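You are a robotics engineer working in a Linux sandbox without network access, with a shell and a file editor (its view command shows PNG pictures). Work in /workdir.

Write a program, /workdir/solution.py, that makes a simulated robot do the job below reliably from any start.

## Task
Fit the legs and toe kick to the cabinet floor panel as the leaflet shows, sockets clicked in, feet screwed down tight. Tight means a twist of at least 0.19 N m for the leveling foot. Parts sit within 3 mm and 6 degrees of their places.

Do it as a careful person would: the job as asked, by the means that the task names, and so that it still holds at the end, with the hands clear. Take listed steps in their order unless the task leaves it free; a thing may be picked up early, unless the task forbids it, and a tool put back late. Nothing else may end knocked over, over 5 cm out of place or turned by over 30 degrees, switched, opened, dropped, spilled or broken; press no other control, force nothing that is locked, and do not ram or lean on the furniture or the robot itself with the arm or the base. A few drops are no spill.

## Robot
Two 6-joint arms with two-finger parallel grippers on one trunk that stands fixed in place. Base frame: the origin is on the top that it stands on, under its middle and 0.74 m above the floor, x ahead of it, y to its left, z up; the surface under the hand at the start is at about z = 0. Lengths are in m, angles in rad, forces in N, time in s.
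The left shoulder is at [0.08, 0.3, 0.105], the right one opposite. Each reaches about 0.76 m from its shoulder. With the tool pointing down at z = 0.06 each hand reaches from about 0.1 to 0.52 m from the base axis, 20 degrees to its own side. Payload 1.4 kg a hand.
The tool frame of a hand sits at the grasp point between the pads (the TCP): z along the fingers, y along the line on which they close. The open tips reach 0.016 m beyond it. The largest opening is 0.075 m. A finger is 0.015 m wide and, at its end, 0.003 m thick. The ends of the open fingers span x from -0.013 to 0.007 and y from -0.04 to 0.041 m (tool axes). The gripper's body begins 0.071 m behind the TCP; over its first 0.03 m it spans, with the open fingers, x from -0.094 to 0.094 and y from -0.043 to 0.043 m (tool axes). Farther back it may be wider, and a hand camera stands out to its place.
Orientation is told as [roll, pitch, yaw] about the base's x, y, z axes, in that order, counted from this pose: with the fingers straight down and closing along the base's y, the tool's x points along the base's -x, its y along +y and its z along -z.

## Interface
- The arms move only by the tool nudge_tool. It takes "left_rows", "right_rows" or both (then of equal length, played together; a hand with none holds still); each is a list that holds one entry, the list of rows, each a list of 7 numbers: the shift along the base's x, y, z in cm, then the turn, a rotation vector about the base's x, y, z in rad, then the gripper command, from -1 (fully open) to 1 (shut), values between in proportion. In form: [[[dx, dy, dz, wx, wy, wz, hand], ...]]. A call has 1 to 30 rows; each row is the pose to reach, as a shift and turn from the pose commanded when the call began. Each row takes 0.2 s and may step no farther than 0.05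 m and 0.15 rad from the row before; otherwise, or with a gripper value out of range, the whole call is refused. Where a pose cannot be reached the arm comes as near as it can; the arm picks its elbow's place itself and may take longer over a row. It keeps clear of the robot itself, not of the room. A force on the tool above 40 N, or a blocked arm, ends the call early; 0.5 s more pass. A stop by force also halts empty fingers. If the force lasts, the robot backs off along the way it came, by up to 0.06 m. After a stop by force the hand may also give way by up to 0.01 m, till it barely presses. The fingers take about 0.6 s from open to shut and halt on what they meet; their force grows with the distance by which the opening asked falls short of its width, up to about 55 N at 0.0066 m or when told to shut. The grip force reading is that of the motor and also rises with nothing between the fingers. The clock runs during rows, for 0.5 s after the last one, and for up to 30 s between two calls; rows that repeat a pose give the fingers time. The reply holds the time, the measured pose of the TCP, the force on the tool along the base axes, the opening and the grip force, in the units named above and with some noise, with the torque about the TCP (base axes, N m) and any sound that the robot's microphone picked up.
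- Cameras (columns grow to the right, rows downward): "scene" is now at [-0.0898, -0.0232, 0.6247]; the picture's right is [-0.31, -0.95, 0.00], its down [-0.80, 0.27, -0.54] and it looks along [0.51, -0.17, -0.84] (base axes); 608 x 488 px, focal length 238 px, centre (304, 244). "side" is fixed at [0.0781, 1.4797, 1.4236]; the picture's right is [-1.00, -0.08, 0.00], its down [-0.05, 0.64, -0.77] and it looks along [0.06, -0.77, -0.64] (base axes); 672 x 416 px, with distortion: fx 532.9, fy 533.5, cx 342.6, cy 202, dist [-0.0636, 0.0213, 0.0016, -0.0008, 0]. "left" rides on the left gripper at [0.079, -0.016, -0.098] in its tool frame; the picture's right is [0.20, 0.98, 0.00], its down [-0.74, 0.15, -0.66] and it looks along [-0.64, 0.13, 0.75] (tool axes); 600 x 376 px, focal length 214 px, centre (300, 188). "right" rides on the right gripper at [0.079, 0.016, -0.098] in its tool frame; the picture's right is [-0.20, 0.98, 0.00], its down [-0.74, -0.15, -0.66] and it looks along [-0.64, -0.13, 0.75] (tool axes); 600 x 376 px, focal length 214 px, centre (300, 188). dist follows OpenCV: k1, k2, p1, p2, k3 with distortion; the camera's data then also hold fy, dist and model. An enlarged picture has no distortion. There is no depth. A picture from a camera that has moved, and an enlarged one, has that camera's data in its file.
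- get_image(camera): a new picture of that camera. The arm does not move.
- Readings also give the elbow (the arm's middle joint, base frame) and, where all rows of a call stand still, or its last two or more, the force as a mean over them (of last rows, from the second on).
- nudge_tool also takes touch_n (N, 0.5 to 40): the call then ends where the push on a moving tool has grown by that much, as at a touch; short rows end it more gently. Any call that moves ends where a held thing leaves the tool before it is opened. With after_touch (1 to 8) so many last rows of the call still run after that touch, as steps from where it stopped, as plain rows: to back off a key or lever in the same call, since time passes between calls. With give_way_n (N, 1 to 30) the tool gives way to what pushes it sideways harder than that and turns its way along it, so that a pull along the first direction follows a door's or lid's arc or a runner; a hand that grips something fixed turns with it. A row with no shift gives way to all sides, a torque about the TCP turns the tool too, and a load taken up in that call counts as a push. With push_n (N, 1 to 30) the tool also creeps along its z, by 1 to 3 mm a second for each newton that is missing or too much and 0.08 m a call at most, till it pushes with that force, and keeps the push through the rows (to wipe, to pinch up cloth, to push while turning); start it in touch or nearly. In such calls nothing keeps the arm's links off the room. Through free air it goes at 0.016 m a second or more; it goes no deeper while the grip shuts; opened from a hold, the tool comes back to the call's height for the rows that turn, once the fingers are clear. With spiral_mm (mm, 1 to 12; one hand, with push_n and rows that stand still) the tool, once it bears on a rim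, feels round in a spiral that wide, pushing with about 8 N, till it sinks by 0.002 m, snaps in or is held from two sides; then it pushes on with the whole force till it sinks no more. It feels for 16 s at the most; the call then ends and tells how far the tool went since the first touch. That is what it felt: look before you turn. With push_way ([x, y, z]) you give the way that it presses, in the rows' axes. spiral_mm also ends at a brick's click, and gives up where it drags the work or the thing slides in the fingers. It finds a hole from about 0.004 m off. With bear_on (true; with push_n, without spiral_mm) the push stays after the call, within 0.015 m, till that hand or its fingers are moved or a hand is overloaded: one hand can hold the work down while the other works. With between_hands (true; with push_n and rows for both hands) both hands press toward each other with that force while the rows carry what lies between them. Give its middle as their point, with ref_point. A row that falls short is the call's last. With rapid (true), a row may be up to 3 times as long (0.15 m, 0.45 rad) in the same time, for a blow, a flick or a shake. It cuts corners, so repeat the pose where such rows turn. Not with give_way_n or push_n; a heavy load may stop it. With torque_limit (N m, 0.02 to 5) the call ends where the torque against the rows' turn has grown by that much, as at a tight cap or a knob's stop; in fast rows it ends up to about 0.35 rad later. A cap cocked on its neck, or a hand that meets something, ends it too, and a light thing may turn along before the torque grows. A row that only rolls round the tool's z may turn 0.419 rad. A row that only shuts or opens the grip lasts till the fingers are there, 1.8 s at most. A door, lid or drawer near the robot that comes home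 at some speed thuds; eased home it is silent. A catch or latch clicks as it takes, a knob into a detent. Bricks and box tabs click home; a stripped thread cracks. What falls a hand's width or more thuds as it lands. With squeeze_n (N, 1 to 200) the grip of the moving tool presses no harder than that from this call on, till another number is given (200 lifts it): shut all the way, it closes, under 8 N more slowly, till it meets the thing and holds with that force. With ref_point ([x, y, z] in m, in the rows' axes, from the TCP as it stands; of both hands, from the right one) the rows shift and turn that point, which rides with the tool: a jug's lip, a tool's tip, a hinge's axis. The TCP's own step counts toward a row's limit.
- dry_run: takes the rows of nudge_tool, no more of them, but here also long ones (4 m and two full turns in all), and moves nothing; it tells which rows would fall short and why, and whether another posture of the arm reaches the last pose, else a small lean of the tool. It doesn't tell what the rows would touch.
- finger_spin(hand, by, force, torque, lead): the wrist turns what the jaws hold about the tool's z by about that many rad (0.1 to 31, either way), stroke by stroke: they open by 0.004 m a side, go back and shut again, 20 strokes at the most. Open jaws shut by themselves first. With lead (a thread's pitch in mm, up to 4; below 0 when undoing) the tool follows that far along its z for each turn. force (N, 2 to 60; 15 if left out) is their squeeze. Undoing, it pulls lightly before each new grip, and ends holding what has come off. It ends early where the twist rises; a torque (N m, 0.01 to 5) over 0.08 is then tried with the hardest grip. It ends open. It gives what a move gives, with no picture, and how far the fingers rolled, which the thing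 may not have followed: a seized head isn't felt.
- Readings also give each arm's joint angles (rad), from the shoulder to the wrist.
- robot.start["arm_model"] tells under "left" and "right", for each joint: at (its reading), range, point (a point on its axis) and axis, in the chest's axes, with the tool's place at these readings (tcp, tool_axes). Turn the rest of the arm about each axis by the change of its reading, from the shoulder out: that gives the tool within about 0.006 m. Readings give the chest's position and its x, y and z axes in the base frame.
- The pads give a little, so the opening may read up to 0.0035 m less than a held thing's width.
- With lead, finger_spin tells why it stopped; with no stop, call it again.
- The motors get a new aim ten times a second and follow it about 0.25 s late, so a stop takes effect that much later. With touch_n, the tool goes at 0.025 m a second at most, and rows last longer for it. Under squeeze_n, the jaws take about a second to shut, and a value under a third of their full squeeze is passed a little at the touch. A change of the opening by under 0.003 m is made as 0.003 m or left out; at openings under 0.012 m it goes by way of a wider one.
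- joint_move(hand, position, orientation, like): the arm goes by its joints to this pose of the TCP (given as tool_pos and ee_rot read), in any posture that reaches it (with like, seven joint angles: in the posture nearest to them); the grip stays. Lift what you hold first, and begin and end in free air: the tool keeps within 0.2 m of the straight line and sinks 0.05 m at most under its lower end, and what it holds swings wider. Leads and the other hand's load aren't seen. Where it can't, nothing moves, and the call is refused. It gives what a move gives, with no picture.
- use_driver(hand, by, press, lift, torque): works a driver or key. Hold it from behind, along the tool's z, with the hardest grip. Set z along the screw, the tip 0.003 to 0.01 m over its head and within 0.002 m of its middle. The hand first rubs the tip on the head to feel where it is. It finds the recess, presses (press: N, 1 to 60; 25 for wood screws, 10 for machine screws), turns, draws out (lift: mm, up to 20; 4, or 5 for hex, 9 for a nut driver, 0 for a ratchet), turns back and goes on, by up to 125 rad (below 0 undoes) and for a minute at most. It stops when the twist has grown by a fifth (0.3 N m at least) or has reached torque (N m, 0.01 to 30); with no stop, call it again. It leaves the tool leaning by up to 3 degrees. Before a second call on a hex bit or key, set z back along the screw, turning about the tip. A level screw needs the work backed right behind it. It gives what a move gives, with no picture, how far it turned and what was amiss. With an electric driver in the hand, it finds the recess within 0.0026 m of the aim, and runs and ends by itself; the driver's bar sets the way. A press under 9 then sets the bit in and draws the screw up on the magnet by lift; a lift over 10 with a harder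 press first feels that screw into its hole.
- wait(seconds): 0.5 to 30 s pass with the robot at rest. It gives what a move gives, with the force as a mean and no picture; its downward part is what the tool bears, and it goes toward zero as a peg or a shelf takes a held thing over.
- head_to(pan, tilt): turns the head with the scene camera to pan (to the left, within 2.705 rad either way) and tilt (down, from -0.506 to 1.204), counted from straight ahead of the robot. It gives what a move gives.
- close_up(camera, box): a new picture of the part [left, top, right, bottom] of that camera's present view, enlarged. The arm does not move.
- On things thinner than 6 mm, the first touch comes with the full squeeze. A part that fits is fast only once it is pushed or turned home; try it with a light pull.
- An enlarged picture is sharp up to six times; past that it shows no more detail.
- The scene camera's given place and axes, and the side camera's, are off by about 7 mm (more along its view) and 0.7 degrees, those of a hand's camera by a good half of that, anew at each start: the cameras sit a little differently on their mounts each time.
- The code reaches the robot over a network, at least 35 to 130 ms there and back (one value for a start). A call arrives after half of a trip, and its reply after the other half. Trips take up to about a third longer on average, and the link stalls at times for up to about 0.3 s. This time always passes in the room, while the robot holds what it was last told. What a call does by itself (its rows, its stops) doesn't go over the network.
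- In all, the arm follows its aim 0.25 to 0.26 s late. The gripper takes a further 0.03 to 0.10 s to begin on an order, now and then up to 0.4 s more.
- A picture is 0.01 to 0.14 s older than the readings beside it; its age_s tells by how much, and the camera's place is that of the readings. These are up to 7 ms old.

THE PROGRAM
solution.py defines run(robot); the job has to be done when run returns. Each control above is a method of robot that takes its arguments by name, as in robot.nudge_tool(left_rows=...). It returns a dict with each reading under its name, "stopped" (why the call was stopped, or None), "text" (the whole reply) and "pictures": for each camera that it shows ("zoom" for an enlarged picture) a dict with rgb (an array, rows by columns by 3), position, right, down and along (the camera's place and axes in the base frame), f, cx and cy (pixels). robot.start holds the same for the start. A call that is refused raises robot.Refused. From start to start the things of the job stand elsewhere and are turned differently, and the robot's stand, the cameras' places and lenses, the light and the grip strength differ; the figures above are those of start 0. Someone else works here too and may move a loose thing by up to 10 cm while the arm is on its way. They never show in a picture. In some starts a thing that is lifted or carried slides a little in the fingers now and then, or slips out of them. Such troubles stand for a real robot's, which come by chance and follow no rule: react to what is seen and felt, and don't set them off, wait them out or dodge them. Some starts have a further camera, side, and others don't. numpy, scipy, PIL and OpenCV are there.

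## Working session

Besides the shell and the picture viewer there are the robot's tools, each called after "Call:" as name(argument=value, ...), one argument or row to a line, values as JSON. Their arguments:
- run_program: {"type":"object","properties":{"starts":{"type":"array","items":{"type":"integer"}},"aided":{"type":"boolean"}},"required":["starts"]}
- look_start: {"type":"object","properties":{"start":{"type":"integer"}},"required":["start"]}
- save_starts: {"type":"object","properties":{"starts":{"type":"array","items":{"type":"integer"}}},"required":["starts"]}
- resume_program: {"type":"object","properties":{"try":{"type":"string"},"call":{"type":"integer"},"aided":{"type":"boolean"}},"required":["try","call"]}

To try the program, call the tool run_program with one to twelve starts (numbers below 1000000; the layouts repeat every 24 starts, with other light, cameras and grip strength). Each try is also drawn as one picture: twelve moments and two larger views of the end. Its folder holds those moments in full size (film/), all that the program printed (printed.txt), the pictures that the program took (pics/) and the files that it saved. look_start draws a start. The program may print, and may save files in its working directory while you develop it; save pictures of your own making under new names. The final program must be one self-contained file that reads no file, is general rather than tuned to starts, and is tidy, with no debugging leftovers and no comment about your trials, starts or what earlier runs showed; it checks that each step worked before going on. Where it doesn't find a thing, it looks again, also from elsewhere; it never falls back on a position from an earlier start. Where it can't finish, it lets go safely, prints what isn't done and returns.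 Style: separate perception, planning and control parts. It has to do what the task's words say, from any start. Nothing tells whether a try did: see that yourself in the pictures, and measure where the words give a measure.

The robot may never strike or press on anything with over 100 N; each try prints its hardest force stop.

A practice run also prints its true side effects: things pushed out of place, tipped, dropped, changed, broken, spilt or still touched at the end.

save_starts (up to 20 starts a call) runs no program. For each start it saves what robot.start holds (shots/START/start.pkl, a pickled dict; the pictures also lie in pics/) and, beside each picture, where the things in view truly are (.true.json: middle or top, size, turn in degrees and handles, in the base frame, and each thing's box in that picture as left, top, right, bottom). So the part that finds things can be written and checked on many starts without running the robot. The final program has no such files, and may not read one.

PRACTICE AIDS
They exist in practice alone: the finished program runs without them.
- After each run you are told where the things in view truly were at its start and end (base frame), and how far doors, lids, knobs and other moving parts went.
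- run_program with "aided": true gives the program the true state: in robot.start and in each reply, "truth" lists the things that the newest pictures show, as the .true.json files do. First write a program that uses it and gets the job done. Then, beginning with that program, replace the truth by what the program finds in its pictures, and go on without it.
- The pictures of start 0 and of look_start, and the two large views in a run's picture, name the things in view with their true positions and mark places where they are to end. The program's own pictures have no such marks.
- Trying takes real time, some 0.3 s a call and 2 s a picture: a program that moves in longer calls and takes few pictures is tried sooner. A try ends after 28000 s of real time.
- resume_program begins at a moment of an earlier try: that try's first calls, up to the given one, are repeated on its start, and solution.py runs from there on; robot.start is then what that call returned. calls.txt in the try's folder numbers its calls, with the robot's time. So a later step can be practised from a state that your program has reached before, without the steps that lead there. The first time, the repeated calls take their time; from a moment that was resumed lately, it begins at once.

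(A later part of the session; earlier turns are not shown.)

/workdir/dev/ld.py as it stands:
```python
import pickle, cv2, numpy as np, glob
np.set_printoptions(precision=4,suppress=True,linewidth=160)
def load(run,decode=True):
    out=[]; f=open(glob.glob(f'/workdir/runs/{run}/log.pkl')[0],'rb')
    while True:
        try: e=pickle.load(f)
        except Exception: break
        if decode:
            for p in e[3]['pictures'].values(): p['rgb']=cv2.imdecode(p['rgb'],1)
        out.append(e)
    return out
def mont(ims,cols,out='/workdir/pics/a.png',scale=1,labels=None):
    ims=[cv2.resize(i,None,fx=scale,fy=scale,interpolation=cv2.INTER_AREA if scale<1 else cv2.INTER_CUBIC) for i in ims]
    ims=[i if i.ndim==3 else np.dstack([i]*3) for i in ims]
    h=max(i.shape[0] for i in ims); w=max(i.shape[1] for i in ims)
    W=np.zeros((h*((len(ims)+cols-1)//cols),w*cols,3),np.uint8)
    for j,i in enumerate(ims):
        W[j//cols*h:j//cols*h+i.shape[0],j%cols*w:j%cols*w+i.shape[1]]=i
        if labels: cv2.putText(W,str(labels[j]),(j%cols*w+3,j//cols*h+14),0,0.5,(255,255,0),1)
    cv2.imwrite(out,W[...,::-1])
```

```bash
cd /workdir; cat src/80_job.py
```

```text
# ======================================================================================
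# The job
# ======================================================================================

FAILED_RECKONING = (ArithmeticError, LookupError, TypeError, ValueError, cv2.error)


class Seat:
    """Where a part belongs: on the panel at this offset, or at this offset from the part in another seat.

    It slides in by the depth, of which the lead-in is tried without feeling.
    """

    def __init__(self, kind, offset, depth, under=None, lead_in=7 * MM, clicks=False):
        self.kind, self.offset, self.depth, self.under, self.lead_in = kind, offset, depth, under, lead_in
        self.clicks, self.part, self.unchecked_by, self.done = clicks, None, None, False
        self.guided = X if kind is BOARD else X + Y

    @property
    def on_panel(self):
        return self.offset if self.under is None else self.under.part.pose.value @ self.offset

    def miss(self, thing):
        """By what step a part on the panel is off this place, and the turn with which it comes nearest to it."""
        turns = spin(np.arange(0, 2 * np.pi - 1e-6, self.kind.period))
        return min(zip(difference(thing.pose.value, self.on_panel @ turns), turns), key=lambda pair: abs(pair[0][5]))

    def holds(self, off):
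        """Whether a part that is off its place by this step counts as fitted.  The board's weight tips it outward."""
        if self.kind is BOARD:
            return np.all(abs(off) < np.r_[np.array([4, 1.4, 6]) * MM, np.array([2, 6, 1.5]) * DEG])
        turned_away = self.kind is CLIP and abs(off[5]) > 3.5 * DEG
        return self.clicks or length(off[:3]) < 2.5 * MM and length(off[3:5]) < 4 * DEG and not turned_away


def leaflet_seats():
    """The seats in the leaflet's order."""
    thread_top = POST_SHOULDER + THREAD_LENGTH
    sockets = [Seat(SOCKET, shift(*hole, PANEL_TOP - SOCKET_SPIGOT), SOCKET_SPIGOT, lead_in=2.5 * MM, clicks=True)
               for hole in HOLES]
    clips = [Seat(CLIP, shift(*hole, FLANGE_TOP), BARREL, lead_in=2.5 * MM) for hole in HOLES[:2]]
    posts = [Seat(POST, shift(z=SOCKET_FLANGE_TOP), BARREL, socket) for socket in sockets]
    board = Seat(BOARD, shift(HOLES[0][0] + CLIP_SLOT, 0, FLANGE_TOP + CLIP_FLOOR), CLIP_HEIGHT - CLIP_FLOOR)
    feet = [Seat(FOOT, shift(z=thread_top), POST_HEIGHT - thread_top, post) for post in posts]
    return sockets + clips + posts + [board] + feet


class Job:
    def __init__(self, robot):
        self.robot, self.scene, self.seats = robot, Scene(robot.start), leaflet_seats()
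        self.arms = {hand: Arm(robot, self.scene, hand) for hand in HANDS}
        self.carry, self.unsearched = None, np.ones(len(CELLS))
        for hand in HANDS:
            view = View(self.scene, hand, robot.start["pictures"][hand])
            view.calibrate_mount()
            view.balance_colours()
        self.picture = view.picture

    # ---- finding things

    def observe(self, arm, subject=None):
        """Takes a wide picture, refits what is known and looks for the rest.  Returns what was seen."""
        scene, view = self.scene, arm.look()
        seen = view.track_all(subject)
        for thing in seen:
            if thing is scene.panel and 2 <= thing.misses < 5:
                thing.loosen(9 * thing.leeway())
                arm.model.doubt(0.3)
            elif thing.misses >= 2 and not thing.fitted and not thing.held:
                note("FORGET", thing.kind.name, thing.frame[:3, 3])  #DEV
                thing.forget()
        seat = next((seat for seat in self.seats if seat.part is None), None)
        if seat and not self.carry:
            view.find_in_seat(seat.kind, seat.on_panel)
        if scene.missing():
            self.unsearched[view.find_missing()] *= 0.2
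        return seen

    def go_to_viewpoint(self, options):
        """Takes a hand to the best of these viewpoints that it can get to, and returns its arm."""
        for _, hand, posture in sorted(options, key=lambda option: -option[0])[:6]:
            arm = self.arms[hand]
            self.scene.viewpoints[hand] = self.scene.viewpoints[hand][-5:] + [posture]
            with contextlib.suppress(Setback):
                if not self.scene.board.held:
                    self.make_way(arm)
                arm.travel(posture, extra=[(UNSEEN, pose())], opening=None if arm.load else MAX_OPENING)
                return arm
            arm.get_clear()
        raise Setback("no hand gets to a viewpoint")

    def look_over(self, wanted):
        """Observes with the hand that can see the most of the cells that it is wanted for."""
        options = [viewpoints_on_cells(self.scene, hand, self.picture, cells) for hand, cells in wanted.items()]
        return self.observe(self.go_to_viewpoint(itertools.chain(*options)))

    def look_at_end(self, arm, board):
        """Refits the board from where the hand is, and then by its nearer end.  Returns whether that was seen."""
        seen = self.observe(arm, board)
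        marks = [shown for thing, shown in seen.items() if thing.kind in (PANEL, POST)]
        if False in marks and True not in marks:
            arm.model.doubt(0.5)
            seen = self.observe(arm, board)
        if not board.known or board.held and not (seen[board] or arm.look().track(board, leeway=2.5)):
            return False
        ends = apply(board.frame @ spin(ENDS), BOARD_END.corners)
        nearer = ends[length(ends[:, 0] - arm.model.camera().frame[:3, 3]).argmin()]
        view = arm.look(zoom_on=nearer)
        view.track_all(board)
        return view.find_end(board)

    def look_at_ends(self, board):
        """Only its ends tell where the board is along its length.  Returns whether it was seen."""
        board.loosen_lengthwise(4 * MM)
        seen = []
        for end in board.frame @ spin(np.tile(ENDS, 2)):
            options = [option for hand in HANDS for option in viewpoints_on_end(self.scene, hand, self.picture, end)]
            if options and board.known and sum(seen) < 2:
                seen.append(self.look_at_end(self.go_to_viewpoint(options), board))
        return board.known and any(seen)

    def survey(self, enough, tries):
        """Looks over the table from ever new viewpoints till enough() is known."""
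        reach = {hand: length(CELLS[:, :2] - self.scene.arms[hand].chain.base) for hand in HANDS}
        shared = np.all([distance < 0.55 for distance in reach.values()], axis=0)
        ahead = np.clip(0.3 + CELLS[:, 0] / 0.15, 0.1, 1) * np.clip((0.75 - abs(CELLS[:, 1])) / 0.3, 0, 1)
        self.unsearched[:] = 1.0
        for _ in range(tries):
            if enough():
                return
            wanted = ahead * (1.0 + shared) * self.unsearched * self.scene.likely_cells()
            while self.scene.glimpses:
                thing, frame = self.scene.glimpses.popitem()
                wanted += 8.0 * (not thing.known) * (abs(thing.shape.distance(apply(inverse(frame), CELLS))) < 0.05)
            self.look_over({hand: wanted * (reach[hand] < 0.6) for hand in HANDS})
            note_scene(self.scene)  #DEV

    def calibrate(self):
        """Finds the panel and has each hand look at it from several sides, which tells the errors of both arms."""
        panel, untaught = self.scene.panel, self.scene.estimate.save()
        self.survey(lambda: panel.known, 12)
        seen = []
        for hand in 3 * HANDS:
            if panel.known:
                on_panel = PANEL.shape.distance(apply(inverse(panel.frame), CELLS)) < 0.02
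                seen.append(self.look_over({hand: 1.0 * on_panel}).get(panel))
        note("calibrated", seen)  #DEV
        self.scene.calibrated = seen.count(True) >= 4 and seen.count(False) <= 1
        if not self.scene.calibrated:
            panel.forget()
            self.scene.estimate.restore(untaught)
            raise Setback("the panel can't be found")
        self.scene.site = shift(*panel.frame[:2, 3])

    def take_stock(self):
        """Finds everything before a hand goes low, since what isn't known can't be kept clear of."""
        self.survey(lambda: not self.scene.missing(), 14)
        if self.scene.missing():
            raise Setback(f"the {self.scene.missing()[0].kind.name} can't be found")

    def inspect(self, arm, thing, closely=True):
        """Looks at the part under the hand, and returns whether it may be there.

        For a board on the panel, that is the better guide.
        """
        if thing.kind is BOARD and thing.parent is self.scene.panel:
            self.observe(arm)
            return True
        seen = self.observe(arm, thing).get(thing, False)
        if thing.known and (closely or seen is False):
            view = arm.look(zoom_on=apply(thing.frame, thing.kind.shape.corners))
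            seen = view.track(thing) or seen
            if seen and thing.kind in (SOCKET, CLIP):
                view.find_spin(thing)
        if seen is False and not thing.fitted:
            thing.forget()
            raise Setback(f"the {thing.kind.name} is not where it was")
        return seen is not False

    def look_at_load(self, arm):
        """Refits the held part, which may have slid in the fingers, and what lies below it."""
        thing = arm.load
        thing.loosen(0.12 ** 2 * thing.leeway())
        if thing.kind is BOARD:
            thing.loosen(variances(1.5 * MM, 0, 2 * MM, 0, 1.5 * DEG, 0))
        aside = thing.kind is BOARD and self.look_at_end(self.other(arm), thing)
        note("   aside", aside, 1e3 * thing.pose.value[:3, 3], 1e3 * (inverse(self.scene.panel.frame) @ thing.frame @ shift(z=0.038))[:3, 3] - (98.8, 0, 63), true_board()) if thing.kind is BOARD else 0  #DEV
        wide = self.observe(arm, thing)
        corners = apply(thing.frame, thing.shape.corners)
        view = arm.look(zoom_on=np.vstack([corners, corners - 0.03 * Z]))
        if (view.track_all(thing)[thing] or aside or wide[thing]) is False and not view.track(thing, leeway=2.5):
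            raise Setback(f"the {thing.kind.name} doesn't sit in the fingers as it did")
        if not thing.spin_known:
            view.find_spin(thing)
        if not thing.spin_known:
            raise Setback(f"the picture doesn't tell how the {thing.kind.name} is turned")
        if wide.get(self.scene.panel) is False:
            raise Setback("the panel is not where it was")

    # ---- carrying

    def park(self, arm):
        side = np.sign(arm.chain.base[1])
        posture = arm.model.postures(tool_over(arm.model, side * 50 * DEG, 0.2, 0.2, 20 * DEG))
        if length(arm.model.angles - posture) > 0.1:
            arm.travel(posture, extra=[(UNSEEN, pose())])

    def other(self, arm):
        return next(other for other in self.arms.values() if other is not arm)

    def make_way(self, arm):
        self.park(self.other(arm))

    def stand_by(self, arm):
        """The hand that holds the board sees it edge-on, so this one goes to where it sees it from the side."""
        ends = self.scene.board.frame @ spin(ENDS)
        with contextlib.suppress(Setback):
            self.go_to_viewpoint(option for end in ends
                                 for option in viewpoints_on_end(self.scene, arm.hand, self.picture, end))

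    def vetted(self, kind, planner, *arguments):
        """Plans anew till the robot agrees that it can get to the plan's poses."""
        for _ in range(25):
            plan = planner(self.scene, *arguments)
            if plan is None:
                break
            arm = self.arms[plan.hand]
            if all(arm.can_reach(tool, kind.rise, push) for tool, push in zip(plan.tools, plan.pushes)):
                return plan
        raise DeadEnd(f"no hand can do this with the {kind.name}")

    def grasp(self, carry):
        arm, thing, kind = self.arms[carry.hand], carry.thing, carry.thing.kind
        if kind is BOARD and not self.look_at_ends(thing):
            thing.forget()
            raise Setback(f"the {kind.name} is not where it was")
        self.make_way(arm)
        arm.travel(arm.postures(raised(thing.frame @ carry.grip, kind.rise)), opening=jaw_opening(kind))
        self.inspect(arm, thing)
        if kind is CLIP and not thing.spin_known:
            raise Setback(f"the picture doesn't tell how the {kind.name} is turned")
        carry = self.vetted(kind, plan_carry, carry.hand, thing, carry.goal, carry.final)
        hover = raised(thing.frame @ carry.grip, kind.rise)
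        if length(difference(hover, arm.model.frame) * np.repeat([1, 0.05], 3)) > 0.012:
            arm.travel(arm.postures(hover))
        arm.descend(raised(thing.frame @ carry.grip, 0.5 * kind.rise), 0.5 * kind.rise)
        self.inspect(arm, thing, closely=False)
        for _ in range(3):
            miss = arm.descend(thing.frame @ carry.grip, 0.5 * kind.rise)
            note("pick miss", 1e3 * miss, 1e3 * arm.trail)  #DEV
            if length(miss[:2]) < 2 * MM and abs(miss[2]) < 2.2 * MM or miss[2] > 0.01:
                break
        if length(miss[:3]) > 5 * MM:
            raise Setback(f"the fingers don't get round the {kind.name}")
        arm.set_grip(1.0)
        note("gripped", arm.model.opening, kind.width)  #DEV
        if not arm.holds(kind):
            thing.loosen(thing.leeway())
            raise Setback(f"the fingers missed the {kind.name}")
        if thing.in_stand:
            self.scene.empty_stands.append((STANDS[kind], thing.frame))
        thing.put(arm.model, centred(inverse(arm.model.frame) @ thing.frame, kind), np.zeros((6, 6)))
        thing.loosen(0.35 ** 2 * thing.leeway() + variances([0.4 * MM] * 3, [0.8 * DEG] * 3))
        arm.load, self.carry, thing.dropped_at, self.scene.drags = thing, carry, None, 0
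        return arm

    def bring_over(self, arm, goal):
        """Brings the held part over the pose that goal() gives.  Returns the turn with which it is to go there."""
        thing = arm.load
        self.make_way(arm)
        if not thing.spin_known:
            self.look_at_load(arm)
        carry = self.vetted(thing.kind, plan_carry, arm.hand, thing, goal())
        turn = inverse(goal()) @ carry.goal
        arm.travel(arm.postures(raised(carry.goal, thing.kind.rise) @ carry.grip))
        if thing.kind is BOARD:
            self.stand_by(self.other(arm))
        self.look_at_load(arm)
        return turn

    def let_go(self, arm, parent, frame, spread):
        thing = arm.load
        arm.load = self.carry = None
        thing.put(parent, frame, spread)
        arm.set_grip(grip_command(jaw_opening(thing.kind)))
        arm.rise(thing.kind.rise + 3 * MM)

    def set_down(self, arm, stop):
        thing = arm.load
        turn = self.bring_over(arm, lambda: stop)
        depth = STAND_DEPTH if thing.kind is BOARD else 0.0
        for _ in range(3 if depth else 1):
            arm.descend(raised(stop @ turn, depth + 8 * MM) @ inverse(thing.pose.value))
        arm.descend(raised(stop @ turn, -3 * MM) @ inverse(thing.pose.value), depth + 0.02, free=False)
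        if depth and thing.frame[2, 3] - stop[2, 3] > depth / 2:
            raise Setback(f"the {thing.kind.name} doesn't go into its stands")
        self.let_go(arm, None, standing(thing.frame, stop[2, 3]), lying(1.5 * MM, 2 * DEG))

    def drag(self, plan):
        arm, clip = self.arms[plan.hand], plan.thing
        self.make_way(arm)
        arm.set_grip(grip_command(plan.OPENING))
        arm.travel(arm.postures(raised(plan.tools[0], CLIP.rise)))
        self.inspect(arm, clip)
        tool = pose(plan.tools[0][:3, :3], (clip.frame @ plan.grip)[:3, 3])
        arm.descend(raised(tool, 0.02))
        arm.descend(tool)
        arm.move(shift(*1.25 * plan.run) @ tool, pace=0.005)
        slid = shift(*plan.run) @ clip.frame
        clip.put(None, standing(slid, self.scene.floor(slid[:3, 3] * (1, 1, 0), CLIP)), lying(6 * MM, 2 * DEG))
        clip.spin_known = False
        self.scene.drags += 1
        arm.move(shift(*plan.run) @ tool)
        arm.rise(CLIP.rise)
        self.inspect(arm, clip)

    # ---- assembling

    def fetch(self, seat):
        """Gets a part for the seat into a hand that can bring it there."""
        scene = self.scene
        for _ in range(6):
            if self.carry and self.carry.final:
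                return
            if self.carry:
                self.set_down(self.arms[self.carry.hand], self.carry.goal)
            self.survey(lambda: scene.panel.known and scene.loose(seat.kind), 14)
            if not (scene.panel.known and scene.loose(seat.kind)):
                raise Setback(f"the {seat.kind.name if scene.panel.known else 'panel'} can't be found")
            goal = scene.panel.frame @ seat.on_panel
            in_the_way = [thing for thing in scene.loose(seat.kind) if length(thing.frame[:2, 3] - goal[:2, 3]) < 0.045]
            try:
                carry = self.vetted(seat.kind, plan_fitting, in_the_way or scene.loose(seat.kind), goal)
            except DeadEnd:
                for thing in scene.loose(seat.kind):
                    thing.forget()
                raise
            if isinstance(carry, Drag):
                note("DRAG", carry.hand, carry.thing.frame[:3, 3], carry.run, carry.cost, rotvec(carry.tools[0][:3, :3] @ TOOL_DOWN) / DEG)  #DEV
                self.drag(carry)
                continue
            note("CARRY", carry.hand, seat.kind.name, carry.thing.frame[:3, 3], carry.goal[:3, 3], carry.final, carry.cost, rotvec(carry.grip[:3, :3] @ TOOL_DOWN) / DEG)  #DEV
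            self.grasp(carry).rise(seat.kind.rise + 3 * MM)
        raise Setback(f"the {seat.kind.name} gets no nearer to its place")

    def fit(self, seat):
        panel = self.scene.panel
        self.fetch(seat)
        arm = self.arms[self.carry.hand]
        self.survey(lambda: panel.known, 14)
        turn = self.bring_over(arm, lambda: panel.frame @ seat.on_panel)
        Joint(arm, seat, turn, lambda: self.look_at_load(arm)).make()
        self.leave_in(seat, arm, turn)

    def stands_in_clips(self, seat):
        board = self.scene.board
        on_panel = seat.kind is BOARD and board.known and board.parent is self.scene.panel
        return on_panel and seat.holds(seat.miss(board)[0] * (1, 0, 1, 1, 1, 1))

    def shift_along(self, seat):
        """Moves a board that stands in its clips along them, by as much as it was seen to be off."""
        board = self.scene.board
        _, turn = seat.miss(board)
        note("SHIFT")  #DEV
        arm = self.grasp(self.vetted(BOARD, plan_fitting, [board], self.scene.panel.frame @ seat.on_panel))
        Joint(arm, seat, turn).line_up()
        self.leave_in(seat, arm, turn)

    def leave_in(self, seat, arm, turn):
        thing, panel = arm.load, self.scene.panel
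        place, thing.fitted, seat.part, seat.unchecked_by = seat.on_panel @ turn, True, thing, arm
        if thing.kind is BOARD:
            tipped = nudged(place, np.r_[-1 * MM * Z, 3 * DEG * Y])
            self.let_go(arm, panel, tipped, variances(0.7 * MM, 0, 0.7 * MM, 0.2 * DEG, 1.5 * DEG, 0.2 * DEG))
        else:
            self.let_go(arm, panel, place, variances([0.5 * MM] * 3, [0.5 * DEG] * 2, 2 * DEG))

    def check(self, seat):
        """Looks whether a part that was let go sits in its place."""
        arm, thing = seat.unchecked_by, seat.part
        if thing.kind is BOARD:
            seen = self.look_at_ends(thing)
        else:
            seen = self.inspect(arm, thing, closely=thing.kind is CLIP) or seat.clicks
        off, _ = seat.miss(thing)
        note("FITTED", thing.kind.name, 1e3 * off, true_board() if thing.kind is BOARD else "")  #DEV
        seat.unchecked_by = None
        if not (seen and seat.holds(off)):
            thing.fitted, seat.part = False, None
            raise Setback(f"the {thing.kind.name} doesn't sit in its place")

    def screw_down(self, seat):
        foot = seat.part
        foot.pose.value = shift(*foot.pose.value[:3, 3])
        strokes = self.vetted(FOOT, plan_strokes, foot)
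        arm = self.arms[strokes.hand]
        thread = Thread(arm, foot, strokes)
        self.make_way(arm)
        arm.travel(arm.postures(raised(thread.tools(0.0), 0.02)), opening=thread.GAP)
        self.inspect(arm, foot, closely=False)
        arm.move(thread.tools(0.0))
        thread.tighten()
        arm.rise(0.022)

    def recover(self, put_down):
        """After a setback: gets each hand clear, and looks for a part that it no longer holds."""
        dropped = []
        for arm in self.arms.values():
            if arm.load and not arm.holds(arm.load.kind):
                note("LOST", arm.load.kind.name, arm.model.opening)  #DEV
                dropped.append(arm.load)
                arm.load.dropped_at = arm.model.frame[:2, 3]
                arm.load.forget()
                arm.load = self.carry = None
            if not arm.load and arm.grip > 0.9:
                arm.set_grip(grip_command(arm.model.opening + 0.02))
            arm.trail = USUAL_TRAIL
            arm.get_clear()
            if arm.load and put_down:
                self.carry = self.vetted(arm.load.kind, plan_putting_down, arm.hand, arm.load)
        self.survey(lambda: all(self.scene.blank(thing.kind) is None for thing in dropped), 6)

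    def persist(self, step, attempts=10):
        """Tries a step till it works, ever more ready to try it another way.  Returns whether it did."""
        stuck = False
        for attempt in range(attempts):
            try:
                if attempt:
                    self.recover(put_down=stuck or attempt % 3 == 0)
                self.scene.whim = 0.5 * attempt
                checkpoint(self)  #DEV
                step()
                return True
            except (Setback, self.robot.Refused, *FAILED_RECKONING) as setback:
                note("SETBACK", setback, "" if isinstance(setback, Setback) else __import__("traceback").format_exc())  #DEV
                print(f"Setback: {str(setback)[:90]}")
                stuck = isinstance(setback, DeadEnd) and not stuck
        return False

    def complete(self, seat):
        if seat.part is None and self.stands_in_clips(seat):
            self.shift_along(seat)
        if seat.part is None:
            self.fit(seat)
        if seat.unchecked_by:
            self.check(seat)
        if seat.kind is FOOT:
            self.screw_down(seat)
        seat.done = True

    def assemble(self):
        if not self.persist(self.calibrate, 4):
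            return
        self.persist(self.take_stock, 4)
        for seat in self.seats:
            if not self.persist(lambda: self.complete(seat)):
                return

    def withdraw(self):
        """Puts down what a hand still holds, and takes both hands away."""
        self.recover(put_down=True)
        if self.carry and not self.carry.final:
            self.set_down(self.arms[self.carry.hand], self.carry.goal)
        for arm in self.arms.values():
            self.park(arm)


def centred(frame, kind):
    """The pose in the tool's frame that a part takes when the closing pads square and centre it."""
    if kind is BOARD:
        normal = frame[:3, 0] * np.sign(frame[1, 0])
        turn = np.cross(normal, Y)
    else:
        turn = np.cross(frame[:3, 2], frame[:3, 2] * (1, 0, 1))
    held_at = apply(frame, kind.grip_height * Z)[0] * (1, 0, 1)
    return pose(rot(turn) @ frame[:3, :3], held_at) @ shift(z=-kind.grip_height)


def run(robot):
    robot = Logged(robot)  #DEV
    job = Job(robot)
    job.assemble()
    job.persist(job.withdraw, 4)
    undone = [seat.kind.name for seat in job.seats if not seat.done]
    print("Not fitted: " + ", ".join(undone) if undone else "All parts are fitted and the feet are tight.")
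```

```bash
cd /workdir; cat src/55_scene.py
```

```text
# ======================================================================================
# Perception: the scene, and what one picture tells about it
# ======================================================================================

CELL = 0.04
CELLS = np.array(list(itertools.product(np.arange(-0.1, 0.66, CELL), np.arange(-0.7, 0.71, CELL), [0.0])))
FIT_FLOOR = variances([0.15 * MM] * 3, [0.12 * DEG] * 3)
LEANING = [shift(z=height) @ pose(rot(20 * DEG * axis)) for height in (0.01, 0.025, 0.04) for axis in ring(1.0, 0, 8)]


def lying(sideways, turn):
    """The spread of a pose that rests on a level surface."""
    return variances(sideways, sideways, 0.3 * MM, 0.2 * DEG, 0.2 * DEG, turn)


class Scene:
    def __init__(self, start):
        self.estimate = Filter()
        self.arms = {hand: ArmModel(hand, start, self.estimate) for hand in HANDS}
        self.things = [Thing(kind, self.estimate) for kind in KINDS for _ in range(kind.count)]
        self.panel, self.board, self.leaflet = self.things[:3]
        self.calibrated, self.empty_stands, self.hunches, self.glimpses = False, [], [], {}
        self.footholds = [arm.chain.base for arm in self.arms.values()]
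        self.viewpoints, self.refusals = ({hand: [] for hand in HANDS} for _ in range(2))
        self.random, self.whim, self.drags = np.random.default_rng(0), 0.0, 0
        self.site = shift(x=0.27)  # till the panel is found, the arms keep to the room round a place straight ahead

    def all(self, kind):
        return [thing for thing in self.things if thing.kind is kind]

    def known(self):
        return [thing for thing in self.things if thing.known]

    def missing(self):
        return [thing for thing in self.things if thing.pose.value is None]

    def blank(self, kind):
        return next((thing for thing in self.missing() if thing.kind is kind), None)

    def loose(self, kind):
        return [thing for thing in self.all(kind) if thing.known and not thing.fitted]

    def likely_cells(self):
        """What is missing most likely lies where it was last seen, where there was a hunch, or near its fellows."""
        kinds = {thing.kind for thing in self.missing()}
        leads = [(thing.last_seen, 0.11, 10) for thing in self.missing() if thing.last_seen is not None]
        leads += [(place, 0.04, 10) for kind, place, _ in self.hunches if kind in kinds and self.is_vacant(place, kind)]
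        leads += [(thing.frame[:3, 3], 0.18, 4) for kind in kinds for thing in self.loose(kind)]
        bumps = [weight * np.exp(-(length(CELLS - place) / width) ** 2) for place, width, weight in leads]
        return 1 + np.max(bumps + [np.zeros(len(CELLS))], axis=0)

    def floor(self, point, kind):
        """The height at which a part of this kind rests there."""
        if self.panel.known and PANEL.shape.distance(apply(inverse(self.panel.frame), point))[0] < 1 * MM:
            return PANEL_TOP
        return FIXTURE_FLOOR if kind in STANDS else 0.0

    def is_table(self, points):
        """Which points surely lie on the table: those between the places where something has stood."""
        sides = ConvexHull(self.footholds).equations
        return np.all(points[:, :2] @ sides[:, :2].T + sides[:, 2] < 0, axis=1)

    def bodies(self, but=()):
        """The shape and pose of everything on the table that is known."""
        stands = [(STANDS[thing.kind], thing.frame) for thing in self.known() if thing.in_stand] + self.empty_stands
        return [(thing.shape, thing.frame) for thing in self.known() if thing not in but] + stands

    def blockers(self, arm, camera, but=None):
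        """What may stand in a hand camera's sight: shapes, their poses in the camera's frame, and margins."""
        view, hands = inverse(camera), [(arm, inverse(arm.mount.value))]
        if self.board.held and self.board.parent is not arm:
            hands.append((self.board.parent, view @ self.board.parent.frame))
        fingers = [(FINGERS[side], tool @ shift(y=side * owner.opening / 2), 1.5 * MM)
                   for owner, tool in hands for side in FINGERS]
        margins = {PANEL.shape: -0.5 * MM, STANDS[POST]: -6 * MM, STANDS[BOARD]: -4 * MM}
        bodies = [(shape, view @ frame, margins.get(shape, 1 * MM)) for shape, frame in self.bodies([but])]
        return [(PALM, tool, 2 * MM) for _, tool in hands] + fingers + bodies

    def cells_in_sight(self, arm, camera, picture):
        """For each cell of the table, how much of a part on it would show, if it is near and steeply seen."""
        near = (length(CELLS - camera[:3, 3]) < 0.5) & (length(CELLS[:, :2] - camera[:2, 3]) < 1.7 * camera[2, 3])
        points = (CELLS[near, None] + np.vstack([ring(0.025, 0.02, 4), 0.04 * Z])).reshape(-1, 3)
        share = np.zeros(len(CELLS))
        shown = EdgeFit(picture, None, self.blockers(arm, camera)).unblocked(apply(inverse(camera), points))
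        share[near] = shown.reshape(-1, 5).mean(axis=1)
        return share

    def is_free(self, point, room, kind):
        """Whether there is this much room round a point, but for the stands that this kind of part may be in."""
        bodies = [(shape, frame) for shape, frame in self.bodies() if shape is not STANDS.get(kind)]
        return all(shape.distance(apply(inverse(frame), point))[0] > room for shape, frame in bodies)

    def is_vacant(self, place, kind):
        """Whether a small part can stand there, as far as is known."""
        return self.is_free(place + 0.028 * Z, 0.011, kind)


class View:
    """One picture from a hand's camera."""

    def __init__(self, scene, hand, data):
        self.scene, self.arm = scene, scene.arms[hand]
        self.picture = Picture.of(data, self.arm.colour_gains)
        self.arm.read(self.arm.chain.backward(camera_pose(data) @ inverse(self.arm.read_mount)))

    @property
    def camera(self):
        return self.arm.frame @ self.arm.mount.value

    def fit(self, shape, thing=None, picture=None):
        return EdgeFit(picture or self.picture, shape, self.scene.blockers(self.arm, self.camera, thing))

    def predict(self, thing):
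        return self.arm.camera().inverse() @ thing.belief()

    def prior(self, thing):
        belief = self.predict(thing)
        return belief.frame, self.scene.estimate.spread_of(belief)

    def accept(self, thing, match):
        """Takes a match into the filter; a distant or poor one counts for less."""
        thing.misses, thing.sightings = 0, thing.sightings + 1
        doubt = 20 if thing.kind is LEAFLET else 1 if match.quality > 0.5 else 4
        doubt *= max(1, length(match.frame[:3, 3]) / 0.22)
        self.scene.estimate.correct(lambda: self.predict(thing), match, doubt ** 2 * FIT_FLOOR)

    def calibrate_mount(self):
        """The fingers show in every picture, and so tell how the camera sits on the hand."""
        eye = self.arm.read_mount[:3, 3]

        def predict():
            return self.arm.mount.belief().inverse() @ Belief(shift(*eye))

        fit = EdgeFit(self.picture, finger_edges(self.arm.opening, eye))
        match = fit.best(predict().frame, self.scene.estimate.spread_of(predict()))
        note("mount", self.arm.hand, match and match.quality)  #DEV
        if match and match.quality > 0.45:
            self.scene.estimate.correct(predict, match, variances([0.5 * MM] * 3, [0.2 * DEG] * 3))

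    def balance_colours(self):
        """The fingers are grey, and so tell the camera's colour cast."""
        colours = self.picture.colours_at(apply(inverse(self.arm.mount.value), finger_patches(self.arm.opening))) + 1
        gains = FINGER_TINT / np.median(colours / colours[:, 1:2], axis=0)
        self.arm.colour_gains *= gains / gains.mean()

    def track(self, thing, leeway=1.0):
        """Refits a known thing, which may have moved by so many times its leeway.

        Returns whether it was seen, or None if the picture can't tell.
        """
        frame, spread = self.prior(thing)
        fit, small = self.fit(thing.shape, thing), thing.shape.radius < 0.1
        size = self.picture.focal * thing.shape.radius / length(apply(frame, thing.shape.middle)[0])
        shown = len(fit.edges(frame, most=10 ** 4))
        share = shown / max(1, len(thing.shape.edges_from(inverse(frame)[:3, 3])))
        if size < 15 or shown < 25 or share < (0.4 if small else 0.1):
            return None
        match = fit.best(frame, spread)
        seen = bool(match and match.quality > (0.36 if small else 0.5) and match.surprise < 30)
        if leeway and (not seen or match.quality < 0.6):
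            slope, extra = self.predict(thing).slope[:, thing.pose.span], leeway ** 2 * thing.leeway()
            other = fit.best(frame, spread + slope @ extra @ slope.T)
            to_beat = max(0.48 if small else 0.58, match.quality + 0.09 if seen else 0)
            if other and other.count > (80 if thing.kind is PANEL else 45) and other.quality > to_beat:
                note("   MOVED", thing.kind.name, match and round(match.quality, 2), 1e3 * difference(self.camera @ other.frame, thing.frame))  #DEV
                thing.loosen(extra)
                if thing.kind is PANEL:  # either it has moved, or the arm is not where it was reckoned to be
                    self.arm.doubt((length(other.frame[:3, 3] - frame[:3, 3]) / 0.014) ** 2)
                match, seen = other, True
        note_fit("track", self, thing, match, seen)  #DEV
        if seen:
            self.accept(thing, match)
        elif share > (0.7 if small else 0.3) and size > 22:
            thing.misses += 1
        return seen

    def track_all(self, subject=None):
        """Refits the panel, the small parts and the subject, from near to far.  Other fitted parts stay put."""
        eye = self.camera[:3, 3]
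        things = [thing for thing in self.scene.known() if thing is subject or thing.kind not in (LEAFLET, BOARD)]
        things.sort(key=lambda thing: (thing.kind is not PANEL, length(thing.frame[:3, 3] - eye)))
        return {thing: self.track(thing, leeway=float(thing is subject or not thing.fitted)) for thing in things}

    def find_spin(self, thing):
        """Finds how a part is turned about its own axis, once its place is known."""
        frame, fit = self.predict(thing).frame, self.fit(thing.kind.shape, thing)
        turn = fit.slot_spin(frame) if thing.kind is CLIP else fit.best_spin(frame, thing.kind.period)
        note("spin", thing.kind.name, turn and round(turn / DEG), getattr(fit, "scores", ""))  #DEV
        if turn is not None and (abs(turn) > 7 * DEG or not thing.spin_known):
            thing.pose.value, thing.spin_known = thing.pose.value @ spin(turn), True
            axis = np.r_[0, 0, 0, thing.pose.value[:3, 2]]
            thing.loosen(np.outer(axis, axis) * (5 * DEG) ** 2)
            self.track(thing)

    def find_end(self, board):
        """Its long edges fit wherever the board is along them, so this goes by its end.  Returns whether that shows."""
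        fit = self.fit(board.shape, board)
        slide = fit.best_slide(self.predict(board).frame)
        note("   end", slide and round(slide / MM, 2), getattr(fit, "scores", ""))  #DEV
        if slide is not None and abs(slide) > 1.5 * MM:
            board.pose.value = board.pose.value @ shift(y=slide)
            board.loosen_lengthwise(2 * MM)
            self.track(board)
        return slide is not None

    def try_pose(self, thing, frame, spread, parent=None):
        thing.put(parent, frame, spread)
        match = self.fit(thing.shape, thing).best(*self.prior(thing))
        thing.put(None, None, 0 * spread)
        return match

    def adopt(self, thing, frame, spread, match, parent=None):
        thing.put(parent, frame, spread)
        thing.in_stand = thing.kind in STANDS and abs(frame[2, 3] - FIXTURE_FLOOR) < 2 * MM
        self.accept(thing, match)
        self.scene.footholds.append(thing.frame[:2, 3])
        note_fit("FOUND", self, thing, match, True)  #DEV
        if thing.kind is CLIP:
            self.find_spin(thing)

    def find_panel(self):
        panel, blue, spread = self.scene.panel, self.picture.blue_only(), lying(0.02, 6 * DEG)
        tries = []
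        for frame in scan_label(blue, self.camera):
            panel.put(None, frame, spread)
            guess, prior = self.prior(panel)
            rough = self.fit(PANEL.probe, panel, blue).best(guess, prior)
            if rough and rough.quality > 0.3:
                narrowed = np.linalg.inv(np.linalg.inv(prior) + 0.05 * rough.information)
                match = self.fit(PANEL.shape, panel).best(rough.frame, narrowed)
                tries += [(match, frame)] if match else []
                note_fit("try", self, panel, match, None)  #DEV
            panel.put(None, None, 0 * spread)
        match, frame = max(tries, key=lambda item: item[0].quality, default=(None, None))
        if match and match.quality > 0.55 and match.count > 150:
            self.adopt(panel, frame, spread, match)

    def is_paper(self, match):
        """Whether a mostly colourless sheet shows where the leaflet was matched."""
        across, up = np.meshgrid(np.linspace(-0.19, 0.19, 14), np.linspace(0.06, 0.9, 10))
        points = apply(match.frame, np.outer(across, Y) + np.outer(up, SHEET_RISE))
        points = points[self.fit(LEAFLET.shape).unblocked(points)]
        if len(points) < 20:
            return False
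        colours = self.picture.colours_at(points)
        return np.mean(np.ptp(colours, axis=1) < 0.3 * (colours.max(axis=1) + 10)) > 0.65

    def bears_out(self, kind, match, within):
        """Notes a match as a hunch, and returns whether a picture from elsewhere gave the same one."""
        place, eye = (self.camera @ match.frame)[:3, 3], self.camera[:3, 3]
        self.scene.hunches.append((kind, place, eye))
        return any(kind is sort and length(place - there) < within and length(eye - seen_from) > 0.05
                   for sort, there, seen_from in self.scene.hunches)

    def find_long(self, thing, rails, least_count, least_quality):
        """Looks for a big thing along the picture's straight lines.

        Unless one of its ends shows, that is only a glimpse.  Other edges may mimic it, so it is mostly seen twice.
        """
        def inside(point):
            return 0 < point[0] < 0.7 and abs(point[1]) < 0.7 and self.scene.is_free(point, 0.01, thing.kind)

        def plausible(frame):
            faces_robot = thing.kind is BOARD or frame[:2, 0] @ frame[:2, 3] > 0.6 * length(frame[:2, 3])
            spine = thing.shape.middle * (1, 0, 0.2) + np.outer(np.linspace(-0.17, 0.17, 7), Y)
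            return faces_robot and all(self.scene.is_free(point, 0.005, thing.kind) for point in apply(frame, spine))

        def convinces(match):
            good = match and match.count >= least_count and match.quality > least_quality
            return good and length(match.frame[:3, 3]) < 0.5 and (thing.kind is BOARD or self.is_paper(match))

        fit, tries = self.fit(thing.shape), []
        for frame in itertools.islice(filter(plausible, scan_lines(fit, self.camera, rails, inside)[:40]), 6):
            spread = variances(0.015, 0.015, 0.5 * MM, 0.3 * DEG, 0.3 * DEG, 2.5 * DEG)
            spread[3:, 3:] += np.outer(frame[:3, 1], frame[:3, 1]) * (0.1 * lean(frame)) ** 2
            match = self.try_pose(thing, frame, spread)
            note_fit("try", self, thing, match, None, frame)  #DEV
            if convinces(match):
                self.scene.glimpses[thing] = self.camera @ match.frame
                ends = fit.end_edges(match.frame)
                if len(ends) >= 12 and self.picture.agreement(match.frame[None], ends, 1.0).mean() > 0.55:
                    tries.append((match, frame, spread))
        match, frame, spread = max(tries, key=lambda item: item[0].quality, default=(None, None, None))
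        clear = match and thing.kind is BOARD and match.quality > 0.75 and length(match.frame[:3, 3]) < 0.45
        if match and self.bears_out(thing.kind, match, 0.025) or clear:
            self.adopt(thing, frame, spread, match)

    def colour_fits(self, kind, frame):
        """Clips are orange, feet are grey, and sockets and posts are black."""
        radius, height = {SOCKET: (0.018, SOCKET_HEIGHT), CLIP: (0.0225, 0.022), POST: (0.012, POST_SHOULDER),
                          FOOT: (0.015, FOOT_HEIGHT)}[kind]
        red, green, blue = colour = np.median(self.picture.colours_at(apply(frame, ring(radius, height, 16))), axis=0)
        around = np.median(self.picture.colours_at(apply(frame, ring(0.05, 0, 24))), axis=0)
        orange, darkness = (red - green) / (red + green + 10), colour.mean() / (around.mean() + 1)
        self.colour = np.round([orange, darkness, (red - blue) / (red + blue + 10)], 2)  #DEV
        if kind is CLIP:
            return orange > 0.17
        return orange < 0.17 and (darkness > 0.55 if kind is FOOT else darkness < 1.5)

    def standing_guesses(self, kind, cells):
        centres = [cell + self.scene.floor(cell, kind) * Z for cell in cells]
        frames = scan_patches(self.fit(kind.probe), self.camera, [pose()], centres, CELL)
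        frames = [shift(*frame[:2, 3], self.scene.floor(frame[:3, 3] * (1, 1, 0), kind)) for frame in frames]
        frames = [frame for frame in frames if self.scene.is_vacant(frame[:3, 3], kind)]
        return [(frame, lying(6 * MM, 0.5 * DEG)) for frame in apart(frames, 0.012)[:8]]

    def leaning_guesses(self, thing, cells):
        """A part that was dropped may lean on something near where it fell."""
        if thing.dropped_at is None:
            return []
        fellows = [other.frame[:2, 3] for other in self.scene.known() if other.kind is thing.kind]
        near = cells[length(cells[:, :2] - thing.dropped_at) < 0.13]
        frames = scan_patches(self.fit(thing.kind.probe), self.camera, LEANING, near, CELL)
        frames = [frame for frame in frames if all(length(frame[:2, 3] - place) > 0.045 for place in fellows)
                  and self.colour_fits(thing.kind, inverse(self.camera) @ frame)]
        return [(frame, variances([7 * MM] * 3, 9 * DEG, 9 * DEG, 0.5 * DEG)) for frame in frames[:6]]

    def find_small(self, cells):
        tries = []
        for blank in filter(None, map(self.scene.blank, (SOCKET, CLIP, POST, FOOT))):
            for frame, spread in self.standing_guesses(blank.kind, cells) + self.leaning_guesses(blank, cells):
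                match = self.try_pose(blank, frame, spread)
                if match and match.count > 44 and match.quality > 0.43 and self.colour_fits(blank.kind, match.frame):
                    tries.append((match.quality - 0.06 * (lean(frame) > 0), match, frame, spread, blank.kind))
                note_fit("try", self, blank, match, (getattr(self, "colour", None), round(lean(frame) / DEG)), frame)  #DEV
        for merit, match, frame, spread, kind in sorted(tries, key=lambda item: -item[0]):
            blank = self.scene.blank(kind)
            if blank is None or not self.scene.is_vacant((self.camera @ match.frame)[:3, 3], kind):
                continue
            clear = merit > 0.53 and match.count > 50 and length(match.frame[:3, 3]) < 0.43
            if self.bears_out(kind, match, 8 * MM) or clear:
                self.adopt(blank, frame, spread, match)

    def find_in_seat(self, kind, place):
        """A part that was dropped may have fallen into this place on the panel."""
        thing, panel = self.scene.blank(kind), self.scene.panel
        if thing is None or thing.last_seen is None or not panel.known:
            return
        lengthwise = (10 if kind is BOARD else 1.5) * MM
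        spread = variances(1.5 * MM, lengthwise, 4 * MM, 1.5 * DEG, 3 * DEG, 0.5 * DEG)
        match = self.try_pose(thing, place, spread, panel)
        note_fit("seat", self, thing, match, None)  #DEV
        if match and match.count > 50 and match.quality > 0.58 and length(match.frame[:3, 3]) < 0.43:
            if kind is BOARD or self.colour_fits(kind, match.frame):
                self.adopt(thing, place, spread, match, panel)

    def find_missing(self):
        """Looks for all that is not known yet, and returns which cells were searched."""
        scene = self.scene
        if not scene.panel.known:
            self.find_panel()
        in_sight = scene.cells_in_sight(self.arm, self.camera, self.picture)
        if not scene.calibrated:
            return in_sight > 0.9
        if not scene.board.known:
            tilts = [0.0] if scene.board.last_seen is None else [0.0, BOARD_PLAY, -BOARD_PLAY]
            self.find_long(scene.board, [board_rail(tilt) for tilt in tilts], 130, 0.62)
        if scene.panel.known and not scene.leaflet.known:
            self.find_long(scene.leaflet, [(pose(), 0.002)], 70, 0.68)
        self.find_small(CELLS[in_sight > 0.3])
        return scene.cells_in_sight(self.arm, self.camera, self.picture) > 0.9


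def board_rail(tilt):
    """The board in its stands, tipped so far and with an upper edge over the y axis; and that edge's height."""
    rest = pose(rot(tilt * Y), (FIXTURE_FLOOR + abs(np.sin(tilt)) * BOARD_THICKNESS / 2) * Z)
    edge = apply(rest, BOARD_HEIGHT * Z - BOARD_THICKNESS / 2 * X)[0]
    return shift(-edge[0]) @ rest, edge[2]


def apart(frames, distance):
    kept = []
    for frame in frames:
        if all(length(frame[:3, 3] - other[:3, 3]) > distance for other in kept):
            kept.append(frame)
    return kept
```

```bash
cd /workdir; grep -nE "CARRY|DRAG|SHIFT|FITTED|MOVED|FORGET|LOST|SETBACK|REFUSED|FOUND|ANCHOR|leant|checkpoint" runs/079_start212/out.txt | sed -n 25,80p | cut -c1-200; cat dev/ck.py | head -90
```

```text
322:[112 319s] FITTED leg socket [ 0.11 -0.01 -0.63  2.05  2.15  5.52] 
323:[112 319s] checkpoint 112 []
324:[112 320s] CARRY right leg socket [ 0.03  0.1  -0.  ] [ 0.17 -0.08  0.01] True 5.714153824962765 [-1.75 19.95  9.9 ]
371:[141 397s] FITTED leg socket [ 0.07 -0.25 -0.39  2.95  4.22 -2.37] 
372:[141 397s] checkpoint 141 []
373:[144 398s] REFUSED right [ 0.17 -0.35  0.05] [ 0.46 -0.27  2.58  1.16  1.97 -0.91]
374:[151 399s] CARRY right leg socket [0.14 0.24 0.  ] [ 0.17 -0.35  0.01] True 9.724711832902909 [ 10.47  28.76 -39.07]
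432:[194 494s] FITTED leg socket [ 0.04  0.04 -0.56 -2.    3.31 25.93] 
433:[194 494s] checkpoint 194 []
434:[194 495s] CARRY right kick board clip [ 0.35  0.11 -0.  ] [ 0.3  -0.08  0.02] True 8.258093584373718 [-13.08   3.5  149.5 ]
486:[223 560s] FITTED kick board clip [-0.87 -0.16 -0.52  2.39 -0.82 -0.63] 
487:[223 560s] checkpoint 223 []
488:[225 562s] CARRY left kick board clip [ 0.38  0.24 -0.  ] [0.1  0.14 0.  ] False 12.023094227844279 [ 0.  0. 20.]
510:[247 596s] REFUSED right [0.1  0.14 0.02] [1.38 0.65 1.35 1.12 1.55 1.69]
511:[248 598s] REFUSED right [0.1  0.14 0.02] [1.45 0.68 1.27 1.2  1.72 1.76]
512:[250 601s] CARRY left kick board clip [0.1  0.14 0.  ] [0.18 0.14 0.  ] False 12.364913895168408 [ 0.  0. 20.]
538:[270 638s] REFUSED right [0.18 0.14 0.02] [ 1.39  0.72  1.24  1.16  1.55 -1.8 ]
539:[270 639s] CARRY right kick board clip [0.18 0.14 0.  ] [ 0.3  -0.35  0.02] True 9.965767105694026 [  0.   0. -20.]
591:[298 713s] FITTED kick board clip [ 0.22  0.09 -0.67  3.25  8.56  4.27] 
592:[298 713s] checkpoint 298 []
593:[298 713s] CARRY right leg post [ 0.36 -0.47  0.  ] [ 0.3  -0.08  0.02] True 1.3444331621258991 [ -5.24 -19.54 -29.69]
656:[326 779s] FITTED leg post [-0.15 -0.3  -0.18 -3.91 -5.81 -0.22] 
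657:[326 779s] checkpoint 326 []
658:[326 780s] CARRY right leg post [ 0.29 -0.47  0.  ] [ 0.3  -0.35  0.02] True 1.9092550728040278 [ -5.24 -19.54 -29.69]
735:[355 847s] FITTED leg post [ 0.15  0.02  0.23 -3.4  -7.85  0.09] 
736:[355 847s] checkpoint 355 []
737:[355 847s] CARRY right leg post [ 0.22 -0.47  0.  ] [ 0.17 -0.08  0.02] True 1.6463088957723981 [ -6.98 -19.18 -39.59]
808:[383 912s] FITTED leg post [ 0.25  0.03  0.11  1.83 -5.5  -0.08] 
809:[383 912s] checkpoint 383 []
810:[388 913s] CARRY right leg post [ 0.15 -0.47  0.  ] [ 0.17 -0.35  0.02] True 10.547110230390874 [ -4.36  -9.36 -49.87]
891:[422 972s] FITTED leg post [-0.15 -0.04 -0.02  0.3  -5.77  0.35] 
892:[422 972s] checkpoint 422 []
893:[422 972s] CARRY right toe kick board [0.31 0.03 0.  ] [ 0.34 -0.22  0.03] True 2.629906813732319 [ 15.69 -15.69  89.  ]
925:[436 993s] SETBACK stopped in row 4 (right hand): the held thing left the tool; the commanded pose is now the measured one 
926:[436 993s] LOST toe kick board 0.0
929:[439 996s]   move right t 720.8 tool [201.  -45.6 169.5] lead [-2  0  0  2 -2  3] F [-0.4, -0.2, -0.6] T [-0.02, -0.01, 0.03] w 0.075 ANCHOR 
937:[440 997s]     FOUND toe kick board q 0.86 n 107 s 8.0 d 0.38 [ 341 -217   26] True 
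939:[440 997s] checkpoint 440 []
940:[440 997s] CARRY right toe kick board [ 0.34 -0.22  0.03] [ 0.34 -0.22  0.03] True 4.128838192158524 [  7.85   7.85 -89.75]
968:[452 1017s] SETBACK the toe kick board is not where it was 
969:[452 1017s] checkpoint 452 []
982:[454 1023s]     FOUND toe kick board q 0.82 n 166 s 1.0 d 0.45 [307  33   4] True 
984:[454 1023s] CARRY right toe kick board [0.31 0.03 0.  ] [ 0.34 -0.22  0.03] True 3.137368359075647 [-15.69 -15.69 -89.  ]
1021:[471 1113s] SETBACK no free path 
1022:[471 1113s] checkpoint 471 []
1048:[483 1176s] CARRY right toe kick board [0.31 0.03 0.  ] [ 0.34 -0.22  0.03] True 1.9146051975766618 [-15.69 -15.69 -89.  ]
1080:[501 1249s] SETBACK no free path 
1081:[501 1249s] checkpoint 501 []
1165:[536 1395s] FITTED toe kick board [-1.07 -1.81 -1.5  -0.13 53.27  1.48] 
1166:[536 1395s] SETBACK the toe kick board doesn't sit in its place 
1167:[536 1395s] checkpoint 536 []
1168:[536 1395s] SHIFT
1216:[560 1446s] FITTED toe kick board [-0.53 -0.06 -1.47 -0.05 54.59  0.96] 
1217:[560 1446s] checkpoint 560 []
1218:[560 1447s] CARRY right leveling foot [ 0.34 -0.58 -0.  ] [ 0.3  -0.08  0.11] True 1.9827247323262165 [-12.21 -17.44 -69.25]
1223:[563 1452s] SETBACK the leveling foot is not where it was 
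# offline access to a checkpoint:  from ck import *; job=ck('035_start9',268)
import sys,glob,json,pickle,os,builtins,__main__
from ld import *
exec(''.join(open(f).read() for f in sorted(glob.glob('/workdir/src/*.py'))+['/workdir/dev/hooks.py']))
def ck(run,n):
    cwd=os.getcwd(); os.chdir('/tmp')
    class R: Refused=KeyboardInterrupt
    job,more=restore(R(),run,n); os.chdir(cwd); DEVS.out=sys.stdout; return job
def why(space,tools,rise):
    flat=tools.reshape(-1,4,4); P=space.arm.postures(raised(flat,np.array([[0],[.5],[1]])*rise))
    sl=space.arm.chain.slack(P); g=space.clearances(P.reshape(-1,6)).reshape(3,len(flat),-1)
    return P,sl,g
class Done(BaseException): pass
def replay(run,n,upto,draw=None,patch=None):
    """runs the job from checkpoint n on the logged replies"""
    L={e[0]:e for e in load(run,False) if n<e[0]<=upto}
    class R:
        Refused=KeyboardInterrupt
        def __getattr__(s,k):
            def f(**kw):
                while DEVS.n in L and L[DEVS.n][1]!=k and k in('get_image','close_up'): 
                    e=L[DEVS.n]; [a.take(e[3]) for a in job.arms.values() if e[1]=='nudge_tool']; DEVS.n+=1
                if DEVS.n not in L: raise Done
                if L[DEVS.n][1]!=k:
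                    DEVS.n-=1; j=max(i for i in L if i<=DEVS.n and L[i][1]=='nudge_tool'); return L[j][3] if k!='dry_run' else {'text':''}
                d=dict(L[DEVS.n][3]); d['pictures']={c:dict(p,rgb=cv2.imdecode(p['rgb'],1)) for c,p in d['pictures'].items()}; return d
            return f
    os.chdir('/tmp'); job,more=restore(R(),run,n); DEVS.out=sys.stdout; DEVS.draw=draw
    try:
        for seat in job.seats:
            if not seat.done: job.persist(lambda: job.complete(seat))
    except Done: pass
    return job
def overlay(view,shape,frame,thing=None,scale=2,crop=True):
    fit=view.fit(shape,thing); e=fit.edges(frame,10**4); px=view.picture.pixels(apply(frame,e[:,:3])); ag=view.picture.agreement(frame[None],e,1.0)[0]
    im=cv2.resize((255*(view.picture.rgb/255)**.55).astype(np.uint8),None,fx=scale,fy=scale,interpolation=cv2.INTER_CUBIC)
    for p,a in zip(px,ag): cv2.circle(im,tuple(np.round(((p+.5)*scale-.5)*16).astype(int)),20,(0,255,0) if a>.4 else (255,0,0),-1,cv2.LINE_AA,4)
    if crop and len(px):
        lo=np.maximum((px.min(0)-20)*scale,0).astype(int); hi=((px.max(0)+20)*scale).astype(int); im=im[lo[1]:hi[1],lo[0]:hi[0]]
    return im
```

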